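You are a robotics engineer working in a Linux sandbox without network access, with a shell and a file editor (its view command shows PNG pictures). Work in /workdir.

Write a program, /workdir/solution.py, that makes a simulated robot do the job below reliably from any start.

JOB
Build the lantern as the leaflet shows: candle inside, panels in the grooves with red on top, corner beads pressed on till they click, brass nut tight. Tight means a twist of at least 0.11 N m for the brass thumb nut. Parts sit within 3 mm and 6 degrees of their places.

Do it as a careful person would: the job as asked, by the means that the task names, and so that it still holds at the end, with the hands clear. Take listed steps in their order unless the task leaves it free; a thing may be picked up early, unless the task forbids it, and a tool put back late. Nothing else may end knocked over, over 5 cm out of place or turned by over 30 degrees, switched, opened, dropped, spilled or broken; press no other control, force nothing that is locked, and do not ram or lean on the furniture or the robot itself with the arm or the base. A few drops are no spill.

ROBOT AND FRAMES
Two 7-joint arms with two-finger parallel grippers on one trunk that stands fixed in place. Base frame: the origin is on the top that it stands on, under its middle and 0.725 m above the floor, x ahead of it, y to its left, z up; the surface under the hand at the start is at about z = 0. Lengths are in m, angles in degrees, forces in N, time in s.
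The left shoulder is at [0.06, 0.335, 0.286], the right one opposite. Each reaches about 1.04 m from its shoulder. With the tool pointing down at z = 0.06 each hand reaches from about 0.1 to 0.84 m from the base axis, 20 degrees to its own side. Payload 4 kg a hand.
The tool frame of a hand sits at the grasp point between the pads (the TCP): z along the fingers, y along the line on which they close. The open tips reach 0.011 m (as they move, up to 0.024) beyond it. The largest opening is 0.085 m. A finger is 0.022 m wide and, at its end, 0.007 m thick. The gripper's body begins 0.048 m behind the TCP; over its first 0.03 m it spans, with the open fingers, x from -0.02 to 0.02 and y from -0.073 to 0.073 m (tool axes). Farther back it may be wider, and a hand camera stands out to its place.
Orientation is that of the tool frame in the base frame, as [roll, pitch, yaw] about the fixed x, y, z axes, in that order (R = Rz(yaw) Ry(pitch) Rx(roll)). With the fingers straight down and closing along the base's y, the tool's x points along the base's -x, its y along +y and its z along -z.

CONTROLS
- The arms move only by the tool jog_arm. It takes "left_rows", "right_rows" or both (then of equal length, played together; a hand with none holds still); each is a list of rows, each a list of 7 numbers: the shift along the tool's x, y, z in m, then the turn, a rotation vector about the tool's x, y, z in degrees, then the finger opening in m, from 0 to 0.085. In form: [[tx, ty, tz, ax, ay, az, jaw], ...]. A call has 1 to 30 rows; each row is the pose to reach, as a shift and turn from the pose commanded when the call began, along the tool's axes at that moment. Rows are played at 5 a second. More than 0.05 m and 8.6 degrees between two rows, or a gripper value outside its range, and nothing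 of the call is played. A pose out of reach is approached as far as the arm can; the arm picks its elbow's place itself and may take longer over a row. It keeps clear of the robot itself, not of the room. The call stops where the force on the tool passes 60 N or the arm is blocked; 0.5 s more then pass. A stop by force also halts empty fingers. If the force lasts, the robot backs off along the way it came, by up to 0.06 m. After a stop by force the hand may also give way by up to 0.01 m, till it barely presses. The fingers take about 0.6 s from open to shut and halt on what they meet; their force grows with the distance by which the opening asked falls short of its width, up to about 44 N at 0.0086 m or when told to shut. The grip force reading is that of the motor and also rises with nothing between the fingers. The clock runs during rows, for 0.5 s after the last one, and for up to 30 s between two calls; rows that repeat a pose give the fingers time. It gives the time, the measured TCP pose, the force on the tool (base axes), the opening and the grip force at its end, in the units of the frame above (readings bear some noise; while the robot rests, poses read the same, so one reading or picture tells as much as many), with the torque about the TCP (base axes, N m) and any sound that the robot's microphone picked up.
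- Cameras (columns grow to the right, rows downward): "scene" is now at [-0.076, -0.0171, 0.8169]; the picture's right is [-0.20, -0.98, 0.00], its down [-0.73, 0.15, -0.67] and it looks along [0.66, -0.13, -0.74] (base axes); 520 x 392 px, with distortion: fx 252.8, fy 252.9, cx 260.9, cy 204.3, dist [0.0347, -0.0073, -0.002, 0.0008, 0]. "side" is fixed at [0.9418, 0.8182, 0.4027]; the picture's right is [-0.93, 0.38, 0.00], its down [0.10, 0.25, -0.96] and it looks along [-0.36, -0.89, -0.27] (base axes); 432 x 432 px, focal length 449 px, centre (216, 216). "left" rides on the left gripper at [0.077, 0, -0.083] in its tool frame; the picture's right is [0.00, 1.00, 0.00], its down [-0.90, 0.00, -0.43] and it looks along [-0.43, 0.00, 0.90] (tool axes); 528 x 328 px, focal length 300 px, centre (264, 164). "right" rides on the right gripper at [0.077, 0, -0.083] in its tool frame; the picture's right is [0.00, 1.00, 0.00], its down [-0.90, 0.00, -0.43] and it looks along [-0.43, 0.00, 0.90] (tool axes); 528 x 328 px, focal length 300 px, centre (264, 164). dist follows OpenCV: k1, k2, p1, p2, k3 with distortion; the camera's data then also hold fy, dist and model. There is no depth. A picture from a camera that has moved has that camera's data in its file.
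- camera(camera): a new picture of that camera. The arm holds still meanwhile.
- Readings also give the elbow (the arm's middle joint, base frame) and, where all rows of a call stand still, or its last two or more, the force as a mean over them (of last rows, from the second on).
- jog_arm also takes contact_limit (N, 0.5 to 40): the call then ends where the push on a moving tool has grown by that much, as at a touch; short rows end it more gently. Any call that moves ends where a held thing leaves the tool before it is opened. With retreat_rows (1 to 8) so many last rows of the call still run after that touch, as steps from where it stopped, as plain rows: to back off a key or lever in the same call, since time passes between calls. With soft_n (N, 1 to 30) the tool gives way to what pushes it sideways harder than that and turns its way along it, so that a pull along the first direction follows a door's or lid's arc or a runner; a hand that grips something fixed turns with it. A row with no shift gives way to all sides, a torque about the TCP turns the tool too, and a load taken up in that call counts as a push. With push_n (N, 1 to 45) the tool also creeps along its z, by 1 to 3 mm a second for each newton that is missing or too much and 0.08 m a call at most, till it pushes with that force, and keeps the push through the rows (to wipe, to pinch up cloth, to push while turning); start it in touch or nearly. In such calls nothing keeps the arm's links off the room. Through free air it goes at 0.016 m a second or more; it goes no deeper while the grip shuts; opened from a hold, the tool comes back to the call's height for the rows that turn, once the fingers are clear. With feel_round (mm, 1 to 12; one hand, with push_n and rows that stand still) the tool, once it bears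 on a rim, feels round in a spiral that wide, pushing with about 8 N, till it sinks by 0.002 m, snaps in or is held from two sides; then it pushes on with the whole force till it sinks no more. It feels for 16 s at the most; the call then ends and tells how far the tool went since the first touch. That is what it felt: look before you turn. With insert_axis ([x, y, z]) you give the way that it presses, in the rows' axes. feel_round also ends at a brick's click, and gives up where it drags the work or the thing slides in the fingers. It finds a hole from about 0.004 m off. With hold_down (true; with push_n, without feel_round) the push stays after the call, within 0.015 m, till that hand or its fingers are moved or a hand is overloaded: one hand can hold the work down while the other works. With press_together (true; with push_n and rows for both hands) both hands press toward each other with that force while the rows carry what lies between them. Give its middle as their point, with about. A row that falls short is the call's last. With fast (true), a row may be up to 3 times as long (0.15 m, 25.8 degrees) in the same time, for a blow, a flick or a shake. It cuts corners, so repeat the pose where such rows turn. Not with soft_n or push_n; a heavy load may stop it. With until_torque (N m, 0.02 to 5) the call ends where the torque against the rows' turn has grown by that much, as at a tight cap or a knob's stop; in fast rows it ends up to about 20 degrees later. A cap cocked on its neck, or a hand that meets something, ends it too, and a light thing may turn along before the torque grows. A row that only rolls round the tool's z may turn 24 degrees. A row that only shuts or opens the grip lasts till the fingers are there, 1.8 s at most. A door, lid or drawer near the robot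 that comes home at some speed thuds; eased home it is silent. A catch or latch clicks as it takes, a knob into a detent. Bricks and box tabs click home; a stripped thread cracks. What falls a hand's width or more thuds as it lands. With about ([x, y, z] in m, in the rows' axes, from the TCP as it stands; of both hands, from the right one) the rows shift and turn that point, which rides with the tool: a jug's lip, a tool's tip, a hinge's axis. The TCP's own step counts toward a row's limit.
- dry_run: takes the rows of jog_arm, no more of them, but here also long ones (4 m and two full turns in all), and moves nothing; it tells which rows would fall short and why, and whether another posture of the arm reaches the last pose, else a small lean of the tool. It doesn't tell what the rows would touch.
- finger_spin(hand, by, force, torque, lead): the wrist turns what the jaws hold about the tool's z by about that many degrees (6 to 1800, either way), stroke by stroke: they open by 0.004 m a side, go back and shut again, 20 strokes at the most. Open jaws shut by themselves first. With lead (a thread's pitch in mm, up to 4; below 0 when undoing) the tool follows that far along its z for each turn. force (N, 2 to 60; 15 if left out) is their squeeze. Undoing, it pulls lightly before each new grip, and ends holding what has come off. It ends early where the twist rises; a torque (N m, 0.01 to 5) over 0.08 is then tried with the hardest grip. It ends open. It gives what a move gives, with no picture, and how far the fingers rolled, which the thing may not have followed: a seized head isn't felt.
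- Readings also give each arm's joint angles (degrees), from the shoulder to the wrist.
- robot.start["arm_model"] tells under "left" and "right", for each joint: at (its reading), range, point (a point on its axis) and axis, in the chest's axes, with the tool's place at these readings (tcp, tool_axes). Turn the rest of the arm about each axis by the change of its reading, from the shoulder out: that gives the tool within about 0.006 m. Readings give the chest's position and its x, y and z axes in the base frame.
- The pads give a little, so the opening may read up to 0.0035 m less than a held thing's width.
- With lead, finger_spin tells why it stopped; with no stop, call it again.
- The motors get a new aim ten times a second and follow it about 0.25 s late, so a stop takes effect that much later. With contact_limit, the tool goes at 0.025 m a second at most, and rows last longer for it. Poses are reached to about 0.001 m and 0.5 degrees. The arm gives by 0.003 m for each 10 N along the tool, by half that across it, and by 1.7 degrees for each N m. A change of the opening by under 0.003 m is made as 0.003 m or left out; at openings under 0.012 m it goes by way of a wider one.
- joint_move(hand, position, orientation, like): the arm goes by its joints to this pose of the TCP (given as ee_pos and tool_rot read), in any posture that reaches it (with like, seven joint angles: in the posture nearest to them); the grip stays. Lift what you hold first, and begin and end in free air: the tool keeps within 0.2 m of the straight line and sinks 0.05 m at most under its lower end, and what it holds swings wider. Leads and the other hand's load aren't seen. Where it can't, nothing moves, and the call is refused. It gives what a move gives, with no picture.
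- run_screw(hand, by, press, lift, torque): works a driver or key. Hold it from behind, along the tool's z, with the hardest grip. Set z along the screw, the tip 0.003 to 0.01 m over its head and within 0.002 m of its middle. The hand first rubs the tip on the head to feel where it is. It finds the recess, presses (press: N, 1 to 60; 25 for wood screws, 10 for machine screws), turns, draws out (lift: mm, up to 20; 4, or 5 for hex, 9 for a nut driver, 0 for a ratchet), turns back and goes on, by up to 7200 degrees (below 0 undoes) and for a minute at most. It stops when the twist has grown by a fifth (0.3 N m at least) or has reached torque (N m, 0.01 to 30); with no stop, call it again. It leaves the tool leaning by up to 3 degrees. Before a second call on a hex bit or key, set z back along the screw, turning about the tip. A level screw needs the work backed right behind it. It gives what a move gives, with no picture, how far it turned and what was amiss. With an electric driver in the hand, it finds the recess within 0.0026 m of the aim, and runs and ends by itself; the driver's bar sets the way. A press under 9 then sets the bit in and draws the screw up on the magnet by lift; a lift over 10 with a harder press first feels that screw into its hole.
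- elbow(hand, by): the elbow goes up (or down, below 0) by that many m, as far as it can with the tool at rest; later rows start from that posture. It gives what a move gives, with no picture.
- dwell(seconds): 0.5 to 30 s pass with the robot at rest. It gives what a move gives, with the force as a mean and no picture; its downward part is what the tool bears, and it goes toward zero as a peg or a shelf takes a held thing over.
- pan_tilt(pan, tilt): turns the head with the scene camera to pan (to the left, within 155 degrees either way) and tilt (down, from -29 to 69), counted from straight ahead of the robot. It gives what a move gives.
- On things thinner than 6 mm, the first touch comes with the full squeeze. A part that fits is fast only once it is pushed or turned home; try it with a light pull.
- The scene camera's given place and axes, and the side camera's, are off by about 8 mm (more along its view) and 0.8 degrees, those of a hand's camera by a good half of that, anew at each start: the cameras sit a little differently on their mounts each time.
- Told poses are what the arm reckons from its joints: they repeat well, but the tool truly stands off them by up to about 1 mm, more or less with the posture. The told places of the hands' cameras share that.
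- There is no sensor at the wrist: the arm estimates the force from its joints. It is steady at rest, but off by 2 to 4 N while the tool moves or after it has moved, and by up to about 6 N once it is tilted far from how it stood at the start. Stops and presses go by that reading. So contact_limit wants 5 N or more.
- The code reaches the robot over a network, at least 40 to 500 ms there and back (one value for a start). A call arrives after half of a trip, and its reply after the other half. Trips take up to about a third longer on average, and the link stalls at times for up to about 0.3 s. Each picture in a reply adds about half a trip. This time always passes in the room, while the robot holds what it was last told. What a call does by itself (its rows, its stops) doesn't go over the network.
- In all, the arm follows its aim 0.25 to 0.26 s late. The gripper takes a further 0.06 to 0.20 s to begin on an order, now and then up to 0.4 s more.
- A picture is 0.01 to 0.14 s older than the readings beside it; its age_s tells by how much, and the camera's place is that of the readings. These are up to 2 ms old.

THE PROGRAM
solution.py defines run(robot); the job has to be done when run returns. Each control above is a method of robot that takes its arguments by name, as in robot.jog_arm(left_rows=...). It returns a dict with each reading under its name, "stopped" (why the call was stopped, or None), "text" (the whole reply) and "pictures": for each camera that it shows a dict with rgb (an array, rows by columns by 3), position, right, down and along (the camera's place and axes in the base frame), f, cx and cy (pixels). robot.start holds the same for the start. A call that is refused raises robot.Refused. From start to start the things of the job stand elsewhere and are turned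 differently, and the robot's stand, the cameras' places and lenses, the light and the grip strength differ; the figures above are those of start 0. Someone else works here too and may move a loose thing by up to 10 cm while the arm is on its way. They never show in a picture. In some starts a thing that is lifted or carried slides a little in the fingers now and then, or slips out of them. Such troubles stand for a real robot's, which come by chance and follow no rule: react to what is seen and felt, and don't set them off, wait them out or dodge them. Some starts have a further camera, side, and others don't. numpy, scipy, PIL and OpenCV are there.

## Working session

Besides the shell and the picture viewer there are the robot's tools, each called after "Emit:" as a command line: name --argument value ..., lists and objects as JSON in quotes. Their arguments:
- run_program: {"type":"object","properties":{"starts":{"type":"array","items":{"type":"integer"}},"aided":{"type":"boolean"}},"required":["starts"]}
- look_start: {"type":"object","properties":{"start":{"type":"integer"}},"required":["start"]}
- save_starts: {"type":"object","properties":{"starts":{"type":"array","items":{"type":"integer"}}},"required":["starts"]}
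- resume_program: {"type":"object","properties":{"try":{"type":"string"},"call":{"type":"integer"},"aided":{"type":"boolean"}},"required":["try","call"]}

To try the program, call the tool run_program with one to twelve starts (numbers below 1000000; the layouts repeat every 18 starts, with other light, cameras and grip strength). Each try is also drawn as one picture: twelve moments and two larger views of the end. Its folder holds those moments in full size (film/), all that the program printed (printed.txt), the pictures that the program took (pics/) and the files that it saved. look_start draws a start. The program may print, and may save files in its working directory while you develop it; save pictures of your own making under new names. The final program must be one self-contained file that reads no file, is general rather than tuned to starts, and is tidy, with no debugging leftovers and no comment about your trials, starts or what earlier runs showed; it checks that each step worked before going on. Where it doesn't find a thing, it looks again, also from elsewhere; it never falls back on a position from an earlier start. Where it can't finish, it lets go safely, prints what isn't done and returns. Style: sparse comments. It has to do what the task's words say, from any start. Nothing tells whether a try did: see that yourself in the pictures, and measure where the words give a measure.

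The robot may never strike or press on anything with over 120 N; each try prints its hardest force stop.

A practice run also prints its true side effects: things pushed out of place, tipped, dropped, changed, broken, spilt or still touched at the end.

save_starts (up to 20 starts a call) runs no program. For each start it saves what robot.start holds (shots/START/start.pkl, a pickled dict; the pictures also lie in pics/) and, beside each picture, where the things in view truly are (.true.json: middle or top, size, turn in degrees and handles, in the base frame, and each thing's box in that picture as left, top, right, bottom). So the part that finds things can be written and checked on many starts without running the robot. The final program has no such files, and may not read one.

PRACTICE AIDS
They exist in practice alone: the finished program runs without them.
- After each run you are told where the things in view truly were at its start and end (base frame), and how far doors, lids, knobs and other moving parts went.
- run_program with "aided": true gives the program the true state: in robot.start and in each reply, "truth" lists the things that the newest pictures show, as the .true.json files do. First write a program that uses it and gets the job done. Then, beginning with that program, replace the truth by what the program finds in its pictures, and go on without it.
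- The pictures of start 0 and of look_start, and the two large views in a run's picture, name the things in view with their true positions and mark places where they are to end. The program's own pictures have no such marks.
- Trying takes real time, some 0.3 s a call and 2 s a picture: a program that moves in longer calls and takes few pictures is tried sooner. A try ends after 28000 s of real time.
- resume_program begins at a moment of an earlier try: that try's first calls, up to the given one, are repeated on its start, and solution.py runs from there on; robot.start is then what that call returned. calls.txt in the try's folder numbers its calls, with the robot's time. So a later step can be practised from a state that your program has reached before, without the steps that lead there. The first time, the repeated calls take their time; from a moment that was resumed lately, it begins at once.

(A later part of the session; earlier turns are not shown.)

```bash
cd /workdir && cat src/30_view.py src/35_find.py
```

```text
# ---------------------------------------------------------------- pictures and model fitting

def sample(image, uv):
    """The image's values at a table of pixel positions."""
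    if not uv.size:
        return np.zeros((*uv.shape[:-1], *image.shape[2:]))
    return cv2.remap(image, uv.astype(np.float32), None, cv2.INTER_LINEAR, borderMode=cv2.BORDER_REPLICATE)


def hidden(eye, points, things):
    """Which points these (shape, pose) pairs hide from the eye."""
    mask = np.zeros(len(points), bool)
    for shape, T in things:
        back = inv(T)
        mask |= shape.hides(apply(back, eye), apply(back, points), -0.5 * MM)
    return mask


class View:
    def __init__(self, picture, hand):
        self.rgb = np.ascontiguousarray(picture["rgb"])
        self.img = cv2.GaussianBlur(self.rgb.astype(np.float32), (0, 0), 0.6)
        self.f, self.centre = picture["f"], np.array([picture["cx"], picture["cy"]]) - 0.5
        self.size = np.array(self.rgb.shape[1::-1])
        self.hand, self.opening = hand, hand.opening
        told = pose(picture["position"], np.c_[picture["right"], picture["down"], picture["along"]])
        u, _, vt = np.linalg.svd(told[:3, :3])
        told[:3, :3] = u @ vt
        self.told = told @ inv(MOUNT)

    @property
    def tool(self):
        return pose(self.hand.offset - self.hand.bias) @ self.told

    @property
    def cam(self):
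        return self.tool @ self.hand.mount

    def pixels(self, local):
        return local[..., :2] / np.maximum(local[..., 2:], 1e-4) * self.f + self.centre

    def project(self, points):
        return self.pixels(apply(inv(self.cam), points))

    def scale(self, point):
        return self.f / np.linalg.norm(point - self.cam[:3, 3])

    def inside(self, uv, margin=0):
        return np.all((uv >= margin) & (uv <= self.size - 1 - margin), -1)

    def colours(self, uv):
        return sample(self.img, uv)

    def cover(self, things):
        """The pixels that these (shape, pose) pairs cover."""
        mask = np.zeros(self.rgb.shape[:2], np.uint8)
        for shape, T in things:
            for solid in shape.solids:
                uv = np.clip(self.project(apply(T, solid)), -2000, 2000)
                cv2.fillConvexPoly(mask, cv2.convexHull(np.round(uv * 8).astype(np.int32)), 1, shift=3)
        return mask

    def shows(self, points, others=()):
        """Which points are in the picture and behind neither the fingers nor other things."""
        things = [(fingers(round(self.opening / MM)), self.tool), *others]
        return self.inside(self.project(points), 3) & ~hidden(self.cam[:3, 3], points, things)


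def outline(view, shape, T, spacing=4.0):
    """Points on the edges that a shape shows (in its own frame), their outward normals in the picture,
    and whether each is on the silhouette."""
    local = inv(view.cam) @ T
    eye = inv(local)[:3, 3]
    sight = unit(eye - shape.a)
    f1, f2 = (sight * shape.n1).sum(1), (sight * shape.n2).sum(1)
    rim = (f1 > 0) != (f2 > 0)
    use = np.flatnonzero(rim | (shape.sharp & (np.minimum(f1, f2) > 0.12)))
    ua, ub = (view.pixels(apply(local, e[use])) for e in (shape.a, shape.b))
    length = np.minimum(np.linalg.norm(ub - ua, axis=1), 600)
    count = np.where(length > 1.0, np.maximum(length // spacing - 1, 1), 0).astype(int)
    row = np.repeat(np.arange(len(use)), count)
    part = (np.arange(len(row)) - np.repeat(np.cumsum(count) - count, count) + 1) / (count[row] + 1)
    edge = use[row]
    points = shape.a[edge] + part[:, None] * (shape.b[edge] - shape.a[edge])
    normals = unit((ub - ua)[row]) @ np.array([[0, 1], [-1, 0]])
    out = view.pixels(apply(local, points + MM * unit(shape.n1 + shape.n2)[edge])) - view.pixels(apply(local, points))
    normals *= np.where((out * normals).sum(1) < 0, -1, 1)[:, None]
    seen = ~shape.hides(eye, points)
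    return points[seen], normals[seen], rim[edge][seen]


def edge_profiles(view, shape, uv, normals, rim, steps):
    """Edge strength along each normal. A shape's tone is the colour direction in which it stands out."""
    along = normals @ np.array([[0, 1], [-1, 0]])
    span = np.r_[steps[0] - 1, steps[0] - 0.5, steps, steps[-1] + 0.5, steps[-1] + 1]
    line = uv[:, None] + span[None, :, None] * normals[:, None]
    colour = sum(view.colours(line + k * along[:, None]) for k in (-1.0, 0, 1.0)) / 3
    change = colour[:, :-4] - colour[:, 4:]
    strength = np.linalg.norm(change, axis=2)
    if shape.tone is not None:
        strength[rim] = np.maximum(change[rim] @ unit(np.array(shape.tone, float)), 0)
    return strength


def find_edges(view, shape, uv, normals, rim, reach):
    steps = np.arange(-reach - 0.5, reach + 0.6, 0.5)
    g = edge_profiles(view, shape, uv, normals, rim, steps)
    left, mid, right = g[:, :-2], g[:, 1:-1], g[:, 2:]
    score = np.where((mid >= left) & (mid > right), np.sqrt(mid), 0) * np.exp(-0.7 * (steps[1:-1] / reach) ** 2)
    best, rows = score.argmax(1), np.arange(len(g))
    a, b, c = left[rows, best], mid[rows, best], right[rows, best]
    offset = steps[1:-1][best] + 0.25 * np.clip((a - c) / np.minimum(a - 2 * b + c, -1e-6), -1, 1)
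    return offset, np.where(score[rows, best] > 0, np.clip((b - 5) / 15, 0, 1), 0)


class Fit:
    """Fits parameters so that modelled edges meet those in the pictures.

    `scene(x)` lists (view, shape, pose, things that may hide it); `spread` is the prior of x."""

    def __init__(self, scene, spread, reaches=(8, 5, 3, 2, 2), x=None):
        spread = np.array(spread, float)
        self.x = np.zeros(len(spread)) if x is None else np.array(x, float)
        for reach in reaches:
            marks = [self.measure(*term, reach) for term in scene(self.x)]
            trust = np.concatenate([m[3] for m in marks])

            def misses(x):
                return np.concatenate([((view.project(apply(T, m[0])) - m[2]) * m[1]).sum(1)
                                       for (view, _, T, _), m in zip(scene(x), marks)])

            miss = misses(self.x)
            J = np.array([misses(self.x + 1e-3 * d) - miss for d in np.diag(spread)]).T * 1e3
            step, left = np.zeros(len(spread)), miss
            for scale in (reach, reach / 2, reach / 3, reach / 4):
                weight = 0.5 * trust / (1 + (left / scale) ** 2) ** 2
                H = J.T @ (J * weight[:, None]) + np.eye(len(spread))
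                step = -np.linalg.solve(H, J.T @ (weight * miss) + self.x / spread)
                left = miss + J @ step
            self.x = self.x + step * spread
        hit = trust * np.exp(-0.5 * (left / 0.9) ** 2)
        self.hits = np.split(hit, np.cumsum([len(m[3]) for m in marks])[:-1])
        self.count, self.quality = len(hit), hit.sum() / max(len(hit), 8)

    @staticmethod
    def measure(view, shape, T, others, reach):
        points, normals, rim = outline(view, shape, T)
        seen = view.shows(apply(T, points), others)
        points, normals, rim = points[seen], normals[seen], rim[seen]
        uv = view.project(apply(T, points))
        offset, trust = find_edges(view, shape, uv, normals, rim, reach)
        return points, normals, uv + offset[:, None] * normals, trust




# ---------------------------------------------------------------- finding things

DIRECTIONS = np.arange(12) * np.pi / 6


class Thing:
    def __init__(self, kind, T, score=1.0):
        self.kind, self.T, self.score = kind, T, score
        self.fast, self.blocked, self.presses, self.lost_at = False, False, 0, None

    @property
    def middle(self):
        return apply(self.T, Z * self.kind.middle)

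    @property
    def way_out(self):
        return self.T[:3, 2] if self.kind is PANEL else Z

    @property
    def fallen(self):
        return bool(self.kind.sides and tilt_of(self.T) > 20)


def bodies(things):
    return [(thing.kind.shape, thing.T) for thing in things]


def mat_colour(views):
    pixels = np.vstack([view.img[::3, ::3].reshape(-1, 3) for view in views])
    low, high = np.percentile(pixels[:, 2], (80, 93))
    return np.median(pixels[(pixels[:, 2] >= low) & (pixels[:, 2] <= high)], 0)


@functools.lru_cache(12)
def colour_classes(view):
    r, g, b = np.moveaxis(np.log((view.img + 6) / (view.hand.mat + 6)), 2, 0).astype(np.float32)
    odds = {name: (1 + sum(((c - m) / s) ** 2 for c, m, s in zip((g, r - g, b - g), mean, spread)) / 12) ** -7.5
            / np.float32(np.prod(spread) ** 0.7) for name, (mean, spread) in COLOURS.items()}
    total = sum(odds.values()) + 0.02
    return {name: (p / total).astype(np.float32) for name, p in odds.items()}


def likeness(view, colours):
    return sum(colour_classes(view)[name] for name in colours)


@functools.lru_cache(12)
def clear_pixels(view):
    mask = 1 - cv2.dilate(view.cover([(fingers(round(view.opening / MM)), view.tool)]), np.ones((3, 3), np.uint8))
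    mask[[0, -1]] = mask[:, [0, -1]] = 0
    return mask.astype(np.float32)


@functools.lru_cache(8)
def edge_maps(view, kind, slack):
    """For each direction, where an edge is near: first any edge, then one with the kind's colour behind it."""
    gx, gy = (cv2.Sobel(view.img, cv2.CV_32F, dx, 1 - dx, scale=0.25) for dx in (1, 0))
    xx, xy, yy = (gx * gx).sum(2), (gx * gy).sum(2), (gy * gy).sum(2)
    like, disc = likeness(view, kind.colours), cv2.getStructuringElement(cv2.MORPH_ELLIPSE, (2 * slack + 1,) * 2)
    plain, own = [], []
    for c, s in zip(np.cos(DIRECTIONS).tolist(), np.sin(DIRECTIONS).tolist()):
        across = np.maximum(c * c * xx + 2 * c * s * xy + s * s * yy, 0)
        edge = np.clip((np.sqrt(across) - np.sqrt(np.maximum(xx + yy - across, 0)) - 3) / 15, 0, 1) * clear_pixels(view)
        plain.append(edge)
        own.append(edge * (0.2 + 0.8 * cv2.warpAffine(like, np.array([[1, 0, 2 * c], [0, 1, 2 * s]]), view.size)))
    maps = [cv2.blur(cv2.dilate(m, disc), disc.shape) * clear_pixels(view) for m in plain + own]
    return np.stack(maps).reshape(-1)


def sweep(views, kind, T, shifts, slack, others):
    """How well the kind's outline at T, shifted over the table, meets edges in the pictures."""
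    total, count = np.zeros(len(shifts)), np.zeros(len(shifts))
    for view in views:
        points, normals, rim = outline(view, kind.shape, T, max(4, slack * view.scale(T[:3, 3]) * 2))
        points = apply(T, points)
        seen = ~hidden(view.cam[:3, 3], points, others)
        uv = view.project(points[seen] + shifts[:, None])
        u, v = np.moveaxis(np.clip(uv + 0.5, 0, view.size - 1).astype(int), 2, 0)
        layer = np.round(np.arctan2(normals[:, 1], normals[:, 0]) / DIRECTIONS[1]).astype(int) % 12 + 12 * rim
        maps = edge_maps(view, kind, max(1, round(slack * view.scale(T[:3, 3] * (1, 1, 0)) * 0.7)))
        total += maps[(layer[seen] * view.size[1] + v) * view.size[0] + u].sum(1)
        count += clear_pixels(view)[v, u].sum(1)
    return total / (count + 8)


def refine(views, kind, T, others=(), reaches=(4, 3, 2, 2), spread=(0.004, 0.08)):
    """Fits a thing's pose; its score tells how well edges and colour agree."""
    centre = pose(apply(T, Z * kind.middle))
    moved = lambda x: centre @ nudge(x) @ inv(centre) @ T
    fit = Fit(lambda x: [(view, kind.shape, moved(x), others) for view in views], np.repeat(spread, 3), reaches)
    T, like, area = moved(fit.x), 0.0, 30.0
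    for view in views:
        eye = view.cam[:3, 3]
        nearer = [(s, P) for s, P in others if np.linalg.norm(P[:3, 3] - eye) < np.linalg.norm(T[:3, 3] - eye)]
        mask = view.cover([(kind.shape, T)]) * (1 - view.cover(nearer)) * clear_pixels(view)
        like, area = like + (mask * likeness(view, kind.colours)).sum(), area + mask.sum()
    thing = Thing(kind, T, fit.quality * fit.count / (fit.count + 6) * min(1.0, like / area / 0.5))
    thing.fit = fit
    return thing


def stances(kind, levels):
    """The poses in which a thing may rest, with its middle over the origin."""
    for tilt in kind.tilts:
        if kind.sides:
            yaws = np.arange(0, 360 / kind.sides, 6 if kind.radius > 0.03 else 15)
        else:
            yaws = np.arange(0, 360, 360 if tilt % 180 == 0 else 45 if tilt < 45 else 20)
        for yaw in yaws:
            T = turn(Z, yaw) @ turn(Y, tilt) @ shift(z=-kind.middle)
            lowest = apply(T, kind.shape.points)[:, 2].min()
            yield from (shift(z=level - lowest) @ T for level in levels)


def match(views, kind, spot, radius, levels, others=(), keep=4):
    """The best fit of a thing of this kind within the radius of a spot."""
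    slack = max(1.5 * MM, 0.06 * kind.radius)
    steps = np.arange(-(radius // slack), radius // slack + 1) * slack
    shifts = np.array([(x, y, 0) for x in steps for y in steps if np.hypot(x, y) <= radius])
    views = [view for view in views if view.inside(view.project([*spot[:2], levels[0]]), -radius * view.scale(spot))]
    found = []
    for T in stances(kind, levels):
        T = shift(*spot[:2]) @ T
        scores = sweep(views, kind, T, shifts, slack, others)
        found.append((scores.max(), pose(shifts[scores.argmax()]) @ T))
    found.sort(key=lambda item: -item[0])
    best = [T for _, T in found[:keep]] + [next(T for _, T in found if tilt_of(T) < 1)]
    reaches = (8, 5, 3, 2, 2) if slack > 2 * MM else (4, 3, 2, 2)
    return max((refine(views, kind, T, others, reaches) for T in best),
               key=lambda thing: thing.score + 0.04 * (tilt_of(thing.T) < 8))


def spots(views, kind, area, known, count):
    """Places where the kind's colour gathers and is not due to known things."""
    cell = 3 * MM
    grid = np.stack(np.meshgrid(*(np.arange(*span, cell) for span in area)), -1)
    layers = []
    for z in {POST: (0.05, 0.09, 0.12), PANEL: (0.08, 0.11)}.get(kind, [MAT_TOP + kind.middle]):
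        like = seen = 0
        for view in views:
            uv = view.project(np.dstack([grid, np.full(grid.shape[:2], z)]))
            free = clear_pixels(view) * (1 - cv2.dilate(view.cover(bodies(known)), np.ones((5, 5), np.uint8)))
            like, seen = like + sample(likeness(view, kind.colours) * free, uv), seen + sample(free, uv)
        layers.append(like / (seen + 0.3))
    layer, size = np.min(layers, 0), min(kind.radius, 0.03 if kind is PANEL else 1) / cell
    score = cv2.GaussianBlur(layer, (0, 0), size / 2.5) - 0.7 * cv2.GaussianBlur(layer, (0, 0), size * 1.2)
    found = []
    while len(found) < count and score.max() > 0.04:
        spot = grid.reshape(-1, 2)[score.argmax()]
        score[np.linalg.norm(grid - spot, axis=2) < 1.3 * size * cell + 0.004] = 0
        found.append(np.r_[spot, MAT_TOP])
    return found


def find(views, kind, area, known, levels, count=1, least=0.5):
    """Up to `count` things of this kind, the surest first."""
    found = []
    while len(found) < count:
        tried = []
        for spot in spots(views, kind, area, known + found, 7):
            radius = 0.032 if kind in (POST, PANEL) else max(0.012, 0.4 * kind.radius)
            thing = match(views, kind, spot, radius, levels, bodies(known + found))
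            if all(np.linalg.norm(thing.middle - other.middle) > 0.015 for other in known + found):
                tried.append(thing)
                if thing.score > least + 0.1:
                    break
        if not tried or max(thing.score for thing in tried) < least:
            break
        found.append(max(tried, key=lambda thing: thing.score))
    return found


def evidence(view, kind, area, known):
    """For each of the kind's colours, how much each pixel speaks for a thing that is not yet known."""
    alike = [thing for thing in known if set(thing.kind.colours) & set(kind.colours)]
    table = view.cover([(Shape([box(*(np.array(area) / MM), 1)]), np.eye(4))])
    free = table * (1 - cv2.dilate(view.cover(bodies(alike)), np.ones((7, 7), np.uint8)))
    bare = 1 - view.cover(bodies(known))
    return np.dstack([(likeness(view, [colour]) * free - 0.35 * bare) * clear_pixels(view) for colour in kind.colours])


def find_fallen(views, kind, area, known, random=np.random.default_rng(0)):
    """A thing in any pose: poses are bred to cover as much as they can of its unexplained colours."""
    points = random.permutation(kind.shape.cloud)[:70]
    paint, points = (points[:, 2] > kind.split).astype(int), points - Z * kind.middle
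    faces = np.prod(np.ptp(kind.shape.points, axis=0)) / np.ptp(kind.shape.points, axis=0)
    maps = [evidence(view, kind, area, known) for view in views]

    def merit(places, turns):
        R = turns.as_matrix()
        cloud = places[:, None] + points @ R.transpose(0, 2, 1)
        total = np.minimum(cloud[..., 2].min(1), 0) * 5
        for view, weights in zip(views, maps):
            u, v = np.moveaxis(np.clip(view.project(cloud) + 0.5, 0, view.size - 1).astype(int), 2, 0)
            sight = places - view.cam[:3, 3]
            size = np.abs(np.einsum("ni,nij->nj", sight, R)) @ faces / np.linalg.norm(sight, axis=1) ** 3
            total += weights[v, u, paint].mean(1) * size
        return total

    def breed():
        places = np.c_[random.uniform(*np.transpose(area), (6000, 2)), 0.01 + 0.16 * random.random(6000) ** 2]
        turns = Rotation.from_quat(random.normal(size=(6000, 4)))
        for spread in np.geomspace(1, 0.03, 24):
            parents = np.argsort(-merit(places, turns))[:60].repeat(20)
            change = random.normal(size=(1200, 6)) * spread * (np.arange(1200) % 20 > 0)[:, None]
            places, turns = places[parents] + 0.015 * change[:, :3], turns[parents] * Rotation.from_rotvec(0.4 * change[:, 3:])
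        return pose(places[0], turns[0].as_matrix())

    found = []
    for T in (breed() for _ in range(3)):
        guesses = [T] if kind is PANEL else []
        if kind is POST:
            guesses = [along(T[:3, 3], way * T[:3, 2]) @ turn(Z, roll) for way in (1, -1) for roll in (0, 30, 60)]
        found += [refine(views, kind, P @ shift(z=-kind.middle), bodies(known), (8, 5, 3, 2, 2)) for P in guesses]
        if kind is not POST:
            level = max(apply(T @ shift(z=-kind.middle), kind.shape.points)[:, 2].min(), 0)
            found.append(match(views, kind, T[:3, 3], 0.012, [level], bodies(known)))
    return max(found, key=lambda thing: thing.score)
```

```bash
cd /workdir && cat src/40_hand.py src/50_plan.py
```

```text
# ---------------------------------------------------------------- hands

class Trouble(Exception):
    """A step went wrong and may be tried again."""


class Stuck(Exception):
    """The job cannot go on."""


class Hand:
    def __init__(self, robot, side):
        self.robot, self.side = robot, side
        self.sign = 1 if side == "left" else -1
        self.shoulder = np.array([0.06, 0.335 * self.sign, 0.286])
        self.mount, self.offset, self.offsets, self.mat = MOUNT.copy(), np.zeros(3), [], None
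        self.bias, self.knack, self.clicks = np.zeros(3), np.zeros(3), 0
        self.read(robot.start)
        self.aim, self.jaw = self.at.copy(), 0.085
        self.load = self.held = None
        self.shunned = []

    def read(self, reply):
        self.reply = reply
        get = lambda name: reply[f"{self.side}_{name}"]
        turned = Rotation.from_euler("xyz", get("tool_rot"), degrees=True).as_matrix()
        self.at, self.elbow = pose(get("ee_pos") - self.bias, turned), np.array(get("elbow"))
        self.force, self.twist, self.opening = np.array(get("contact_force")), get("wrist_torque")[2], get("opening")
        self.flipped = get("joint angles")[5] < 0
        self.clicks += any(word in line for line in reply["text"].splitlines() if line.startswith("heard")
                           for word in ("snap", "click"))

    def order(self, control, **arguments):
        try:
            self.read(getattr(self.robot, control)(**arguments))
        except self.robot.Refused as refusal:
            raise Trouble(f"a move was refused ({refusal})")
        return self.reply["stopped"]

    def look(self):
        view = View(self.robot.camera(camera=self.side)["pictures"][self.side], self)
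        if len(self.offsets) < 8:
            self.offsets.append(self.at[:3, 3] + self.bias - view.told[:3, 3])
            self.offset = np.mean(self.offsets, 0)
        return view

    def bearing(self, T):
        x, y, _ = T[:3, 3] - self.shoulder
        return np.degrees(np.arctan2(y, x))

    def posture(self, T):
        """With the elbow up: how much further the arm could reach, and the forearm's direction."""
        wrist = apply(T, -WRIST * Z)
        stretch, line = np.linalg.norm(wrist - self.shoulder), unit(wrist - self.shoulder)
        droop = np.arccos(np.clip((FOREARM ** 2 + stretch ** 2 - UPPER_ARM ** 2) / (2 * FOREARM * stretch), -1, 1))
        forearm = line * np.cos(droop) + unit(line * line[2] - Z) * np.sin(droop)
        return min(0.714 - stretch, 0.55 * (wrist[2] - FOREARM * forearm[2] - 0.41)), forearm

    def strain(self, T):
        """How awkward a pose is for the arm; infinite beyond its limits."""
        spare, forearm = self.posture(T)
        if spare < 0 or np.linalg.norm(apply(T, -WRIST * Z) - self.shoulder) < 0.27:
            return np.inf
        x, y, z = forearm @ T[:3, :3]
        bend, roll = np.degrees([np.arccos(z), np.arctan2(y, x)])
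        upright = wrap(yaw_of(T @ FLIP) - self.bearing(T) + 180)
        if not 25 < bend < 108 or max(abs(roll), abs(upright)) > 150 or abs(roll - upright) > 110:
            return np.inf
        failures = sum(gap(P, T) < 0.012 and np.abs(P - T).max() < 0.4 for P in self.shunned)
        return (max(0.044 - spare, 0) / 0.04) ** 2 + (roll / 140) ** 4 + 1.5 * failures

    def within_reach(self, T, pivot, spare=0.0):
        """The pose, leant outwards about the pivot as far as the arm needs."""
        axis = unit(np.cross(pivot - self.shoulder, Z))
        leant = (pose(pivot) @ turn(axis, angle) @ pose(-pivot) @ T for angle in range(46))
        return next((P for P in leant if self.posture(P)[0] > spare), T)

    def swivel(self):
        """How far the elbow has swung off its highest place."""
        line = unit(apply(self.at, -WRIST * Z) - self.shoulder)
        arm, up = self.elbow - self.shoulder, unit(Z - line * line[2])
        return np.degrees(np.arctan2(abs(arm @ np.cross(up, line)), arm @ up))

    def heading(self, T):
        """The tool's yaw, counted the way round that the wrist allows."""
        middle = self.bearing(T) + self.sign * 176
        return middle + wrap(yaw_of(T @ FLIP) - middle)

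    def path(self, start, end, step=0.045):
        yaws = self.heading(start), self.heading(end)
        if abs(yaws[1] - yaws[0]) > 345:
            yaws = yaws[0], yaws[0] + wrap(yaws[1] - yaws[0])
        leans = [rotvec(turn(Z, -yaw) @ T @ FLIP) for yaw, T in zip(yaws, (start, end))]
        swing = abs(yaws[1] - yaws[0]) + np.linalg.norm(leans[1] - leans[0])
        count = int(np.ceil(max(gap(start, end) / step, swing / 8.2, 1) - 1e-6))
        mix = lambda a, b, s: a + (b - a) * s
        return [flat(mix(start[:3, 3], end[:3, 3], s), mix(*yaws, s)) @ nudge([0, 0, 0, *np.radians(mix(*leans, s))])
                @ FLIP for s in np.arange(1, count + 1) / count]

    def track(self, *corners, step):
        legs = [(a, b) for a, b in zip(corners, corners[1:]) if not np.allclose(a, b)]
        return [corners[0], *(T for leg in legs for T in self.path(*leg, step))]

    def play(self, poses, jaw, **options):
        rows = [[*map(float, (inv(self.aim) @ T)[:3, 3]), *map(float, rotvec(inv(self.aim) @ T)), float(jaw)]
                for T in poses]
        stopped, self.jaw = self.order("jog_arm", **{self.side + "_rows": rows}, **options), jaw
        adrift = gap(self.at, poses[-1]) > 4 * MM and np.linalg.norm(self.force) < 6
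        self.aim = self.at.copy() if stopped or adrift else poses[-1]
        if self.load and (self.opening < self.load.kind.width - 2.5 * MM or "left the tool" in (stopped or "")):
            self.load.lost_at, name, self.load = self.at[:3, 3], self.load.kind.name, None
            raise Trouble(f"the {name} left the fingers")
        return stopped

    def move(self, *targets, jaw=None, step=0.045, rest=0, **options):
        """Goes through the targets in straight lines; returns why it stopped early, if it did."""
        poses = [self.aim]
        for target in targets or [self.aim]:
            poses += self.path(poses[-1], target, step)
        poses = poses[1:] + [poses[-1]] * rest
        for first in range(0, len(poses), 30):
            stopped = self.play(poses[first:first + 30], self.jaw if jaw is None else jaw, **options)
            if stopped:
                return stopped
        return None

    def go(self, *targets, **options):
        """A move that should meet nothing."""
        stopped = self.move(*targets, **options)
        if stopped or gap(self.at, targets[-1]) > 6 * MM:
            raise Trouble(f"the {self.side} arm did not get there ({stopped or 'out of reach'})")

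    def swing(self, *targets, jaw=None):
        """A long move, in legs between which the elbow is put up again."""
        poses = self.track(self.aim, *targets, step=0.045)[1:] or [targets[-1]]
        while poses:
            if self.swivel() > 20:
                self.order("elbow", hand=self.side, by=0.3)
            count = next((k for k, T in enumerate(poses) if angle_between(self.aim, T) > 75), len(poses))
            self.go(*poses[:count], jaw=jaw, step=0.046)
            poses = poses[count:]

    def unwind(self):
        """Brings a wrist that has bent over backwards into its first posture."""
        self.move(shift(z=max(0.36 - self.aim[2, 3], 0)) @ self.aim)
        self.order("joint_move", hand=self.side, position=[0.45, 0.3 * self.sign, 0.36], orientation=[180, 0, 180],
                   like=self.robot.start[f"{self.side}_joint angles"])
        self.aim = self.at.copy()

    def settle(self, target, point, within=0.65 * MM):
        """Works off what friction leaves between the target and a point that rides with the tool."""
        for _ in range(3):
            miss = apply(target, point) - apply(self.at, point)
            if np.hypot(*miss[:2]) < within and abs(miss[2]) < 1.2 * MM:
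                break
            self.go(pose(miss * np.clip(1 - 0.5 * MM / np.linalg.norm(miss), 0.5, 1)) @ self.aim)
        self.aim = target.copy()


# ---------------------------------------------------------------- planning

class Room:
    """The mat and what stands on it, as obstacles for a hand."""

    def __init__(self, mat, things):
        self.mat = mat
        self.points = np.vstack([apply(thing.T, thing.kind.shape.cloud) for thing in things]
                                + [apply(thing.T, EAVES.cloud) for thing in things if thing.kind is FRAME])

    def floor(self, points, margin=2 * MM):
        return MAT_TOP * np.all(np.abs(apply(inv(self.mat), points)[..., :2]) < MAT_HALF + margin, -1)

    def clearance(self, shape, T):
        corners = apply(T, shape.points)
        near = np.all((self.points > corners.min(0) - 0.02) & (self.points < corners.max(0) + 0.02), 1)
        return shape.distance(apply(inv(T), self.points[near]))

    def cost(self, hand, T, width, opening, rise, margin=2.2 * MM):
        """The price of working at this pose and rising straight from it."""
        cost = max(hand.strain(T), hand.strain(shift(z=rise) @ T))
        if np.isinf(cost):
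            return cost
        shut, wide = gripper(round(width / MM)), gripper(round(opening / MM))
        corners = np.vstack([apply(T, shut.points), apply(T, wide.points)])
        if (corners[:, 2] - self.floor(corners)).min() < 1.4 * MM:
            return np.inf
        clearance = self.clearance(wide, T)
        if clearance < margin:
            return np.inf
        # The leaflet stands between the mat and the robot.
        overhang = max(self.mat[0, 3] - MAT_HALF[0] - corners[corners[:, 2] < 0.28, 0].min(initial=1), 0)
        return cost + 2 * max(1 - clearance / 0.012, 0) ** 2 + (overhang / 0.05) ** 2 + (tilt_of(T @ FLIP) / 50) ** 4

    def free_spots(self, near, radius):
        """Places on the mat with room round them, the best first."""
        grid = [apply(self.mat, (x, y, 0)) * (1, 1, 0) + Z * MAT_TOP
                for x in np.arange(-0.09, 0.1, 0.03) for y in np.arange(-0.36, 0.37, 0.04)]
        room = np.array([np.hypot(*(self.points - p)[:, :2].T).min() for p in grid]) - radius
        order = np.argsort([0.05 * np.linalg.norm(p - near) - min(r, 0.07) for p, r in zip(grid, room)])
        return [grid[k] for k in order if room[k] > 0.018]


Plan = collections.namedtuple("Plan", "cost hand grasp opening start goal final", defaults=[False])


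@functools.lru_cache(None)
def grasps(kind, pitches):
    """Tool poses in the thing's frame, each with its price and opening, the plainest first."""
    options = []
    for pitch, back, spare in itertools.product(pitches, (0, 2.5, 5, 7.5), (14, 8)):
        if abs(pitch) < 25:
            depth = kind.depth - 0.011 * abs(np.sin(np.radians(pitch))) - back * MM
        else:
            depth = min(kind.depth, 0.38 * kind.width) - back * MM
        if depth < -1.6 * MM or kind is NUT and not pitch and back > 2.5:
            continue
        asides = [(0, 0)] + [(0, 25), (0, 50)] * (kind is POST and abs(pitch) > 25)
        for aside, lower in asides + [(-4, 0), (4, 0)] * (not kind.sides and (kind is not NUT or pitch != 0)):
            grasp = (shift(z=kind.hold - lower * MM) @ FLIP @ turn(Y, pitch)
                     @ shift(aside * MM, 0, depth - tip(kind.width)))
            cost = 0.8 * (abs(pitch) / 12) ** 0.8 + abs(aside) / 4 + lower / 25 + back / 3 + (14 - spare) / 5
            options.append((cost, grasp, kind.width + spare * MM))
    return sorted(options, key=lambda option: option[0])


def spins(kind, T):
    """The poses that look the same as T and leave the fingers about level."""
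    if not kind.sides:
        T = along(T[:3, 3], T[:3, 2])
        T = T @ turn(Z, -yaw_of(T) * (tilt_of(T) < 14))
    poses = np.array([T @ turn(Z, angle) for angle in range(0, 360, 360 // (kind.sides or 24))])
    return poses[np.abs(poses[:, 2, 1]) < {0: 0.25, 2: 0.85, 4: 0.72}[kind.sides]]


def plan(room, hands, kind, start, goal, pitches, stroke=0.0):
    """The best way to move a thing from start to goal in one grasp, or None."""
    best = None
    ends = (spins(kind, start), 0.03), (spins(kind, goal), max(stroke + 0.012, 0.03))
    for cost, grasp, opening in grasps(kind, pitches):
        if best and cost > best.cost:
            break
        steep = [(poses[(poses @ grasp)[:, 2, 2] < -0.55], rise) for poses, rise in ends]
        for hand in hands if all(len(poses) for poses, _ in steep) else ():
            total, chosen = cost, []
            for poses, rise in steep:
                prices = [room.cost(hand, T @ grasp, kind.width, opening, rise) for T in poses]
                total += min(prices)
                chosen.append(poses[np.argmin(prices)])
                if total >= (best.cost if best else np.inf):
                    break
            else:
                best = Plan(total, hand, grasp, opening, *chosen)
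    return best


STEEP = (0, -8, 8, -15, 15, -22, 22)
HALFWAY = (-45, 45, -36, 36, -54, 54)
SLANTED = STEEP + HALFWAY + tuple(sign * pitch for pitch in (70, 80, 90, 100, 110, 120, 135) for sign in (-1, 1))


def resting(kind, spot, yaw=0.0, tilt=0.0):
    """A pose just above the mat, with the middle over the spot."""
    T = turn(Z, yaw) @ turn(Y, tilt) @ shift(z=-kind.middle)
    return pose(spot) @ shift(z=MM - apply(T, kind.shape.points)[:, 2].min()) @ T


def route(room, hands, thing, goal):
    """The next move for a thing: to the goal if it can, else to a better stance on the mat; or None."""
    kind = thing.kind
    pitches = (0,) if kind is NUT else STEEP + HALFWAY * (kind is POST and thing.fallen)
    direct = plan(room, hands, kind, thing.T, goal, pitches, kind.stroke)
    if direct:
        return direct._replace(final=True)
    if kind is PANEL:
        return None
    places = room.free_spots(thing.middle, kind.radius)[:10]
    for spot in places if kind is not POST else ():
        upright = plan(room, hands, kind, thing.T, resting(kind, spot), SLANTED)
        if upright:
            return upright
    for spot in places:
        options = []
        for lying in (resting(kind, spot, yaw, 90) for yaw in range(0, 360, 30)):
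            if room.clearance(kind.shape, lying) > 0.01 and room.floor(apply(lying, kind.shape.points)).all():
                after = goal if kind is POST else resting(kind, spot)
                second = plan(room, hands, kind, shift(z=-MM) @ lying, after, HALFWAY)
                first = second and plan(room, hands, kind, thing.T, lying, SLANTED)
                if first:
                    options.append(first._replace(cost=first.cost + second.cost))
        if options:
            return min(options, key=lambda option: option.cost)
    return None
```

```bash
cd /workdir && sed -n 1,310p src/60_job.py
```

```text
# ---------------------------------------------------------------- the job

KIT = {FRAME: 1, ROOF: 1, PANEL: 4, POST: 4, CANDLE: 1, BEAD: 4, NUT: 1}
TWIST, PITCH = 0.2, 1 * MM


class Step:
    """A part's place, seen from the base; with `aside`, a place on the mat for that very thing."""

    def __init__(self, kind, place, aside=None):
        self.kind, self.place, self.aside, self.tries = kind, place, aside, 0


def leaflet():
    at = lambda kind, x, y, z, yaw=0: Step(kind, flat(np.array([x, y, z]) * MM, yaw))
    return [at(CANDLE, 0, 0, 0), *(at(POST, *c, 0) for c in CORNERS),
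            *(at(PANEL, *side) for side in ((0, -52, 0), (52, 0, 0, 90), (-52, 0, 0, 90), (0, 52, 0))),
            at(FRAME, 0, 0, 110), *(at(BEAD, *c, 120) for c in CORNERS), at(ROOF, 0, 0, 120), at(NUT, 0, 0, 160)]


def height_of(thing):
    z = apply(thing.T, thing.kind.shape.points)[:, 2]
    return z.min(), z.max()


def misfit(thing, goal):
    """How far a part is off its place where it is held, as a shift and an angle."""
    kind, off = thing.kind, inv(goal) @ thing.T
    yaw = abs(wrap(yaw_of(off), 360 / kind.sides)) if kind.sides else 0
    return apply(off, Z * kind.hold) - Z * kind.hold, max(tilt_of(off), yaw)


def in_place(thing, goal):
    off, angle = misfit(thing, goal)
    return np.hypot(*off[:2]) < 2.8 * MM and abs(off[2]) < 3.5 * MM and angle < 5


def on_its_way(thing, goal):
    """Whether a part is partly in its place already."""
    off, angle = misfit(thing, goal)
    return np.hypot(*off[:2]) < 2.5 * MM and off[2] < thing.kind.stroke and angle < 15


def likeliest(centre, missed, kind):
    """The spot most likely over the hole, given where the part came to rest before and how far up."""
    span = np.arange(-24, 25) * min(kind.play / 2, 0.2 * MM)
    grid = centre + np.stack(np.meshgrid(span, span, 0), -1).reshape(-1, 3)
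    odds = (1 + ((grid - centre) ** 2).sum(1) / (1.4 * MM) ** 2) ** -2
    if missed:
        apart = grid[:, None, :2] - np.array(missed)[:, :2]
        odds *= (1 - 0.7 * np.exp(-0.5 * (apart ** 2).sum(2) / kind.play ** 2)).prod(1)
        if kind is POST:
            # The peg is chamfered, so it sinks the deeper the nearer it is to the hole.
            level = np.array(missed)[:, 2] - np.minimum(np.abs(apart).max(2), 2.1 * MM)
            odds *= ((1 + ((level - level.mean(1, keepdims=True)) / (1.2 * MM)) ** 2) ** -2).prod(1)
    return grid[odds.argmax()]


class Job:
    def __init__(self, robot):
        self.robot = robot
        self.hands = [Hand(robot, "left"), Hand(robot, "right")]
        self.active, self.base, self.mat = self.hands[0], None, None
        self.fixed, self.loose, self.placed = [], [], []
        self.todo, self.troubled = leaflet(), False

    def others(self, *without):
        return [thing for thing in self.fixed + self.placed + self.loose if thing not in without]

    def room(self, *without):
        return Room(self.mat, self.others(*without))

    # ------------------------------------------------------------ moving about

    def overhead(self, hand, target):
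        """Goes to a high pose by a high path."""
        up = hand.within_reach(shift(z=max(0.33 - hand.aim[2, 3], 0)) @ hand.aim, hand.aim[:3, 3], 0.014)
        hand.swing(up, hand.within_reach(target, target[:3, 3], 0.014), jaw=0.085)

    def park(self, hand):
        self.overhead(hand, down((0.5, 0.5 * hand.sign, 0.33), 180))

    def use(self, hand):
        if self.active is not hand:
            self.park(self.active)
        self.active = hand
        if hand.flipped and not hand.load:
            hand.unwind()

    def travel(self, hand, target, jaw=None):
        """Up, across at the least height that clears everything, and down."""
        self.use(hand)
        room = self.room(hand.load)
        parts = [(gripper(round(max(hand.opening, jaw or 0) / MM)), np.eye(4))]
        if hand.load:
            parts += [(hand.load.kind.shape, shift(z=slid) @ hand.held) for slid in (0, hand.load.kind.slack)]
        foot = max((apply(T, shape.points) for shape, T in parts), key=lambda points: points[:, 2].max())
        foot = Z * foot[:, 2].max()
        bottom = lambda T: min(apply(T @ P, shape.points)[:, 2].min() for shape, P in parts)
        reachable = lambda T: hand.within_reach(T, apply(T, foot))
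        far = np.hypot(*(target - hand.aim)[:2, 3]) > 0.06
        most_lean = 10 if abs(hand.heading(target) - hand.heading(hand.aim)) > 20 else 25 if far else 180
        for height in np.arange(0.085 if far else 0.025, 0.26, 0.012):
            first, last = (shift(z=max(height - bottom(T), 0)) @ T for T in (hand.aim, target))
            level = [down(T[:3, 3], yaw_of(T @ FLIP)) for T in (first, last) if tilt_of(T @ FLIP) > most_lean]
            across = list(map(reachable, hand.track(first, *level, last, step=0.02)))
            if all(bottom(T) > 0.02 and room.clearance(shape, T @ P) > 0.012 for T in across for shape, P in parts):
                break
        hand.swing(*map(reachable, hand.track(hand.aim, first, *level, last, target, step=0.04)[1:] or [target]), jaw=jaw)

    # ------------------------------------------------------------ looking

    def survey(self, hand, stations):
        self.use(hand)
        views = []
        for x, y, lean in stations:
            self.overhead(hand, down((x, y, 0.31), 180, lean))
            views.append(hand.look())
        return views

    def sweep_table(self, hand, row):
        x, lean = ((0.56, 20), (0.46, 14), (0.6, 30))[row % 3]
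        ys = (0.46, 0.26, 0.06) if hand.sign > 0 else (-0.42, -0.2, 0.02)
        return self.survey(hand, [(x, y + 0.07 * hand.sign * (row % 2), lean) for y in ys])

    def look_over(self, spot):
        x, y = np.clip(spot[0], 0.52, 0.6), spot[1]
        return self.survey(self.active, [(x, y - 0.09, 20), (x - 0.12, y, 25), (x, y + 0.09, 20)])

    def viewpoint(self, hand, room, target, yaw, lean=0.0, distance=0.16):
        """The nearest free pose from which the hand's camera sees the target, or None."""
        T = down((0, 0, 0), yaw, lean)
        eye, ray = apply(T, MOUNT[:3, 3]), (T @ MOUNT)[:3, :3] @ unit(np.array([0, -0.05, 1]))
        for d in np.arange(distance, 0.37, 0.02):
            P = hand.within_reach(pose(target - eye - ray * d) @ T, target, 0.024)
            if np.isfinite(room.cost(hand, P, 0.085, 0.085, 0, 0.016)) and P[2, 3] > 0.085:
                return P
        return None

    def calibrate(self, hand, views):
        """Finds the base, then fits it and the camera's mount to views from all round."""
        hand.mat = mat_colour(views)
        guess = self.base
        for row in range(1, 4):
            if guess is None:
                found = [thing for view in views for thing in find([view], BASE, ((0.3, 0.8), (-0.4, 0.4)), [], [MAT_TOP])
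                         if thing.score > 0.6 and thing.fit.count > 80]
                if found:
                    T = max(found, key=lambda thing: thing.score).T
                    guess = flat((*T[:2, 3], BASE_TOP), wrap(yaw_of(T), 90))
                else:
                    views = self.sweep_table(hand, row)
        if guess is None:
            raise Trouble("the base was not found")
        room, ahead = Room(guess, [Thing(BASE, guess)]), hand.bearing(guess) + 180
        for yaw, lean, distance in ((0, 0, 0.25), (60, 18, 0.27), (120, -10, 0.22), (60, -12, 0.3),
                                    (-60, 18, 0.23), (-120, 0, 0.27), (-60, -15, 0.23)):
            T = self.viewpoint(hand, room, guess[:3, 3], ahead + yaw * hand.sign, lean, distance)
            if T is not None:
                hand.swing(hand.within_reach(shift(z=max(0.16 - T[2, 3], 0)) @ T, T[:3, 3], 0.014))
                views.append(hand.look())

        def scene(x):
            hand.mount = MOUNT @ nudge(x[:6])
            return [(view, BASE.shape, pose(x[6:9]) @ guess @ turn(Z, np.degrees(x[9])), ()) for view in views]

        fit = Fit(scene, [0.005] * 3 + [0.015] * 3 + [0.008, 0.008, 0.0004, 0.04], (16, 12, 8, 5, 3, 2, 2))
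        if fit.quality < 0.55:
            raise Trouble(f"the {hand.side} camera could not be checked against the base")
        hand.base = scene(fit.x)[0][2]
        note('cal', hand.side, fit.quality, len(views), hand.base[:3, 3] * 1e3, yaw_of(hand.base), fit.x[:6] * 1e3, hand.offset * 1e3)

    def area(self, centre, half):
        """Spans in x and y round a centre, cut off at the table's far edge."""
        return np.minimum(np.c_[centre - half, centre + half], [[self.mat[0, 3] + 0.198], [np.inf]])

    def take_stock(self, views, least):
        """Adds the parts that are not yet known; tells whether all are."""
        missing = lambda kind: KIT[kind] - sum(thing.kind is kind for thing in self.others())
        for margin, kind in itertools.product((0.015, 0.13), KIT):
            area = self.area(self.mat[:2, 3], MAT_HALF + margin)
            if self.troubled and missing(kind):
                thing = find_fallen(views, kind, area, self.others())
                note("fallen", kind.name, thing.score, thing.middle * 1e3, tilt_of(thing.T))
                self.loose += [thing] * bool(thing.score > least - 0.05 and self.apart(thing))
            levels = [MAT_TOP + 2 * MM * (kind is POST)] if kind in RACKS else [0, MAT_TOP]
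            doubt = 0.12 * (kind is POST and not self.troubled)
            self.loose += find(views, kind, area, self.others(), levels, missing(kind), least - doubt)
        return not any(map(missing, KIT))

    def apart(self, thing):
        return all(np.linalg.norm(thing.middle - other.middle) > 0.012 for other in self.loose + self.placed)

    def search_table(self, views=(), first_row=0):
        views = list(views)
        for row in range(first_row, 4):
            if views and self.take_stock(views, 0.6 - 0.05 * row):
                return
            views = views[-6:] + [view for hand in sorted(self.hands, key=lambda hand: hand is not self.active)
                                  for view in self.sweep_table(hand, row)]
        self.take_stock(views, 0.45)

    def prepare(self):
        left, right = self.hands
        views = []
        for hand in (right, left):
            views += self.sweep_table(hand, 0)
            self.calibrate(hand, views[-3:])
            self.base = flat((*hand.base[:2, 3], BASE_TOP), yaw_of(hand.base))
        self.base = flat((*(left.base + right.base)[:2, 3] / 2, BASE_TOP), (yaw_of(left.base) + yaw_of(right.base)) / 2)
        for hand in self.hands:
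            hand.bias = (hand.base - self.base)[:3, 3]
            hand.at, hand.aim = pose(-hand.bias) @ hand.at, pose(-hand.bias) @ hand.aim
        self.mat, self.fixed = self.base, [Thing(BASE, self.base)]
        self.search_table(views, 1)
        self.fixed += [Thing(RACKS[thing.kind], flat((*thing.T[:2, 3], MAT_TOP), yaw_of(self.base)))
                       for thing in self.loose if thing.kind in RACKS]

    def look_round(self, hand, thing, yaw):
        """Views of a thing from different sides."""
        room, others = self.room(), bodies(self.others(thing))
        count, distance = (3, 0.2) if thing.fallen else (2, 0.16)
        target = thing.middle if thing.fallen else apply(thing.T, Z * (thing.kind.middle + thing.kind.hold) / 2)
        crown, options = apply(thing.T, thing.kind.shape.cloud), {}
        crown = crown[crown[:, 2] > crown[:, 2].max() - (0.04 if thing.fallen else 5 * MM)]
        for offset in (45, -45, 20, -20, 75, -75, 105, -105, 135, -135, 180):
            if len(options) < count and all(abs(wrap(offset - taken)) >= 55 for taken in options):
                T = self.viewpoint(hand, room, target, yaw + offset, distance=distance)
                if T is not None and hidden(apply(T, MOUNT[:3, 3]), crown, others).mean() < (0.6 if thing.fallen else 0.3):
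                    options[offset] = T
        if not options:
            raise Trouble(f"there is no clear view of the {thing.kind.name}")
        views = []
        for T in sorted(options.values(), key=lambda T: abs(hand.heading(T) - hand.heading(hand.aim))):
            self.travel(hand, T, 0.085)
            views.append(hand.look())
        return views

    def measure(self, thing, views, anew):
        """The thing as these views show it, near where it is thought to be."""
        kind, others = thing.kind, bodies(self.others(thing))
        fits = [refine(views, kind, thing.T, others, reaches) for reaches in ((6, 4, 3, 2, 2), (3, 2, 2))]
        doubtful = max(fit.score for fit in fits) < 0.55
        if anew or doubtful:
            level = height_of(thing)[0]
            levels = [0, MAT_TOP] + [level] * int(level > MAT_TOP + MM)
            fits.append(match(views, kind, thing.middle, 0.012, levels, others))
        if thing.fallen and anew:
            fits.append(find_fallen(views, kind, self.area(thing.middle[:2], 0.12), self.others(thing)))
        best = max(fits, key=lambda fit: fit.score)
        if not kind.sides and tilt_of(best.T) < 14:
            upright = refine(views, kind, pose(best.middle - Z * kind.middle), others, spread=(0.004, 1e-4))
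            on_edge = len(set(self.room().floor(apply(best.T, kind.shape.points)))) > 1
            if upright.score > best.score - (0.03 if on_edge else 0.12):
                best = upright
        note("seen", kind.name, round(best.score, 2), best.middle * 1e3, tilt_of(best.T), [round(h.mean(), 2) for h in best.fit.hits if len(h)])
        return best

    def follow_base(self, views):
        """Takes the plans along if the base has moved."""
        base = self.fixed[0]
        seen = refine(views, BASE, self.base, bodies(self.others(base)), (6, 4, 3, 2, 2))
        if seen.score < 0.55:
            seen = match(views, BASE, self.base[:3, 3], 0.11, [MAT_TOP], bodies(self.loose))
        now = flat((*seen.T[:2, 3], BASE_TOP), yaw_of(self.base) + wrap(yaw_of(seen.T) - yaw_of(self.base), 90))
        note("base", seen.score, seen.fit.count, (now - self.base)[:2, 3] * 1e3, yaw_of(now) - yaw_of(self.base))
        if seen.score > 0.5 and (gap(now, self.base) > 1.5 * MM or angle_between(now, self.base) > 1.5):
            for thing in (base, *self.placed):
                thing.T = now @ inv(self.base) @ thing.T
            self.base = now

    def review(self, step):
        """After a trouble: checks the lantern so far, and finds what was lost."""
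        lost = [thing for thing in self.loose if thing.lost_at is not None]
        views = self.look_over(self.base[:3, 3])
        for thing in lost:
            if np.hypot(*(thing.lost_at - self.base[:3, 3])[:2]) > 0.1:
                views += self.look_over(thing.lost_at)
        self.loose = [thing for thing in self.loose if thing not in lost]
        self.follow_base(views)
        for thing in [thing for thing in self.placed[::-1] if thing.kind in RACKS and self.todo[0].kind in (*RACKS, FRAME)]:
            seen = refine(views, thing.kind, thing.T, bodies(self.others(thing)), (3, 2, 2))
            note("check", thing.kind.name, seen.score, seen.fit.count)
            if seen.fit.count > 30 and seen.score < 0.3:
                self.placed.remove(thing)
                self.loose.append(thing)
                self.todo.insert(0, Step(thing.kind, inv(self.base) @ thing.T))
        if any(thing.kind is step.kind for thing in lost):
            landed = refine(views, step.kind, self.base @ step.place, bodies(self.others()))
            note("landed", landed.score)
            self.loose += [landed] * bool(landed.score > 0.6 and self.apart(landed))
        self.search_table(views)

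    def measure_load(self, hand):
        """Sees how the thing now sits in the fingers."""
        kind, view = hand.load.kind, hand.look()
        pivot, sag = shift(z=tip(kind.width) - 0.012), inv(hand.at)[:3, :3] @ -Z
        others = bodies(self.others(hand.load))

        def held(x, slid):
            return (pose(sag * (slid[0] + x[0]) + np.cross(Y, sag) * slid[1])
                    @ pivot @ nudge(x[1:]) @ inv(pivot) @ hand.held)

        spread = [3 * MM, 0.7 * MM, 0.15 * MM, 0.2 * MM, 0.002, 0.03 if kind.sides else 0.01, 0.002]
        asides = (0, -3 * MM, 3 * MM, -6 * MM, 6 * MM) if hand.load.fallen else (0,)
        fits = {slid: Fit(lambda x: [(view, kind.shape, view.tool @ held(x, slid), others)], spread, (6, 4, 3, 2))
                for slid in itertools.product(np.arange(-3 * MM, kind.slack + MM, 3 * MM), asides)}
        slid = max(fits, key=lambda slid: fits[slid].quality - min(4 * np.hypot(*slid), 0.05))
```

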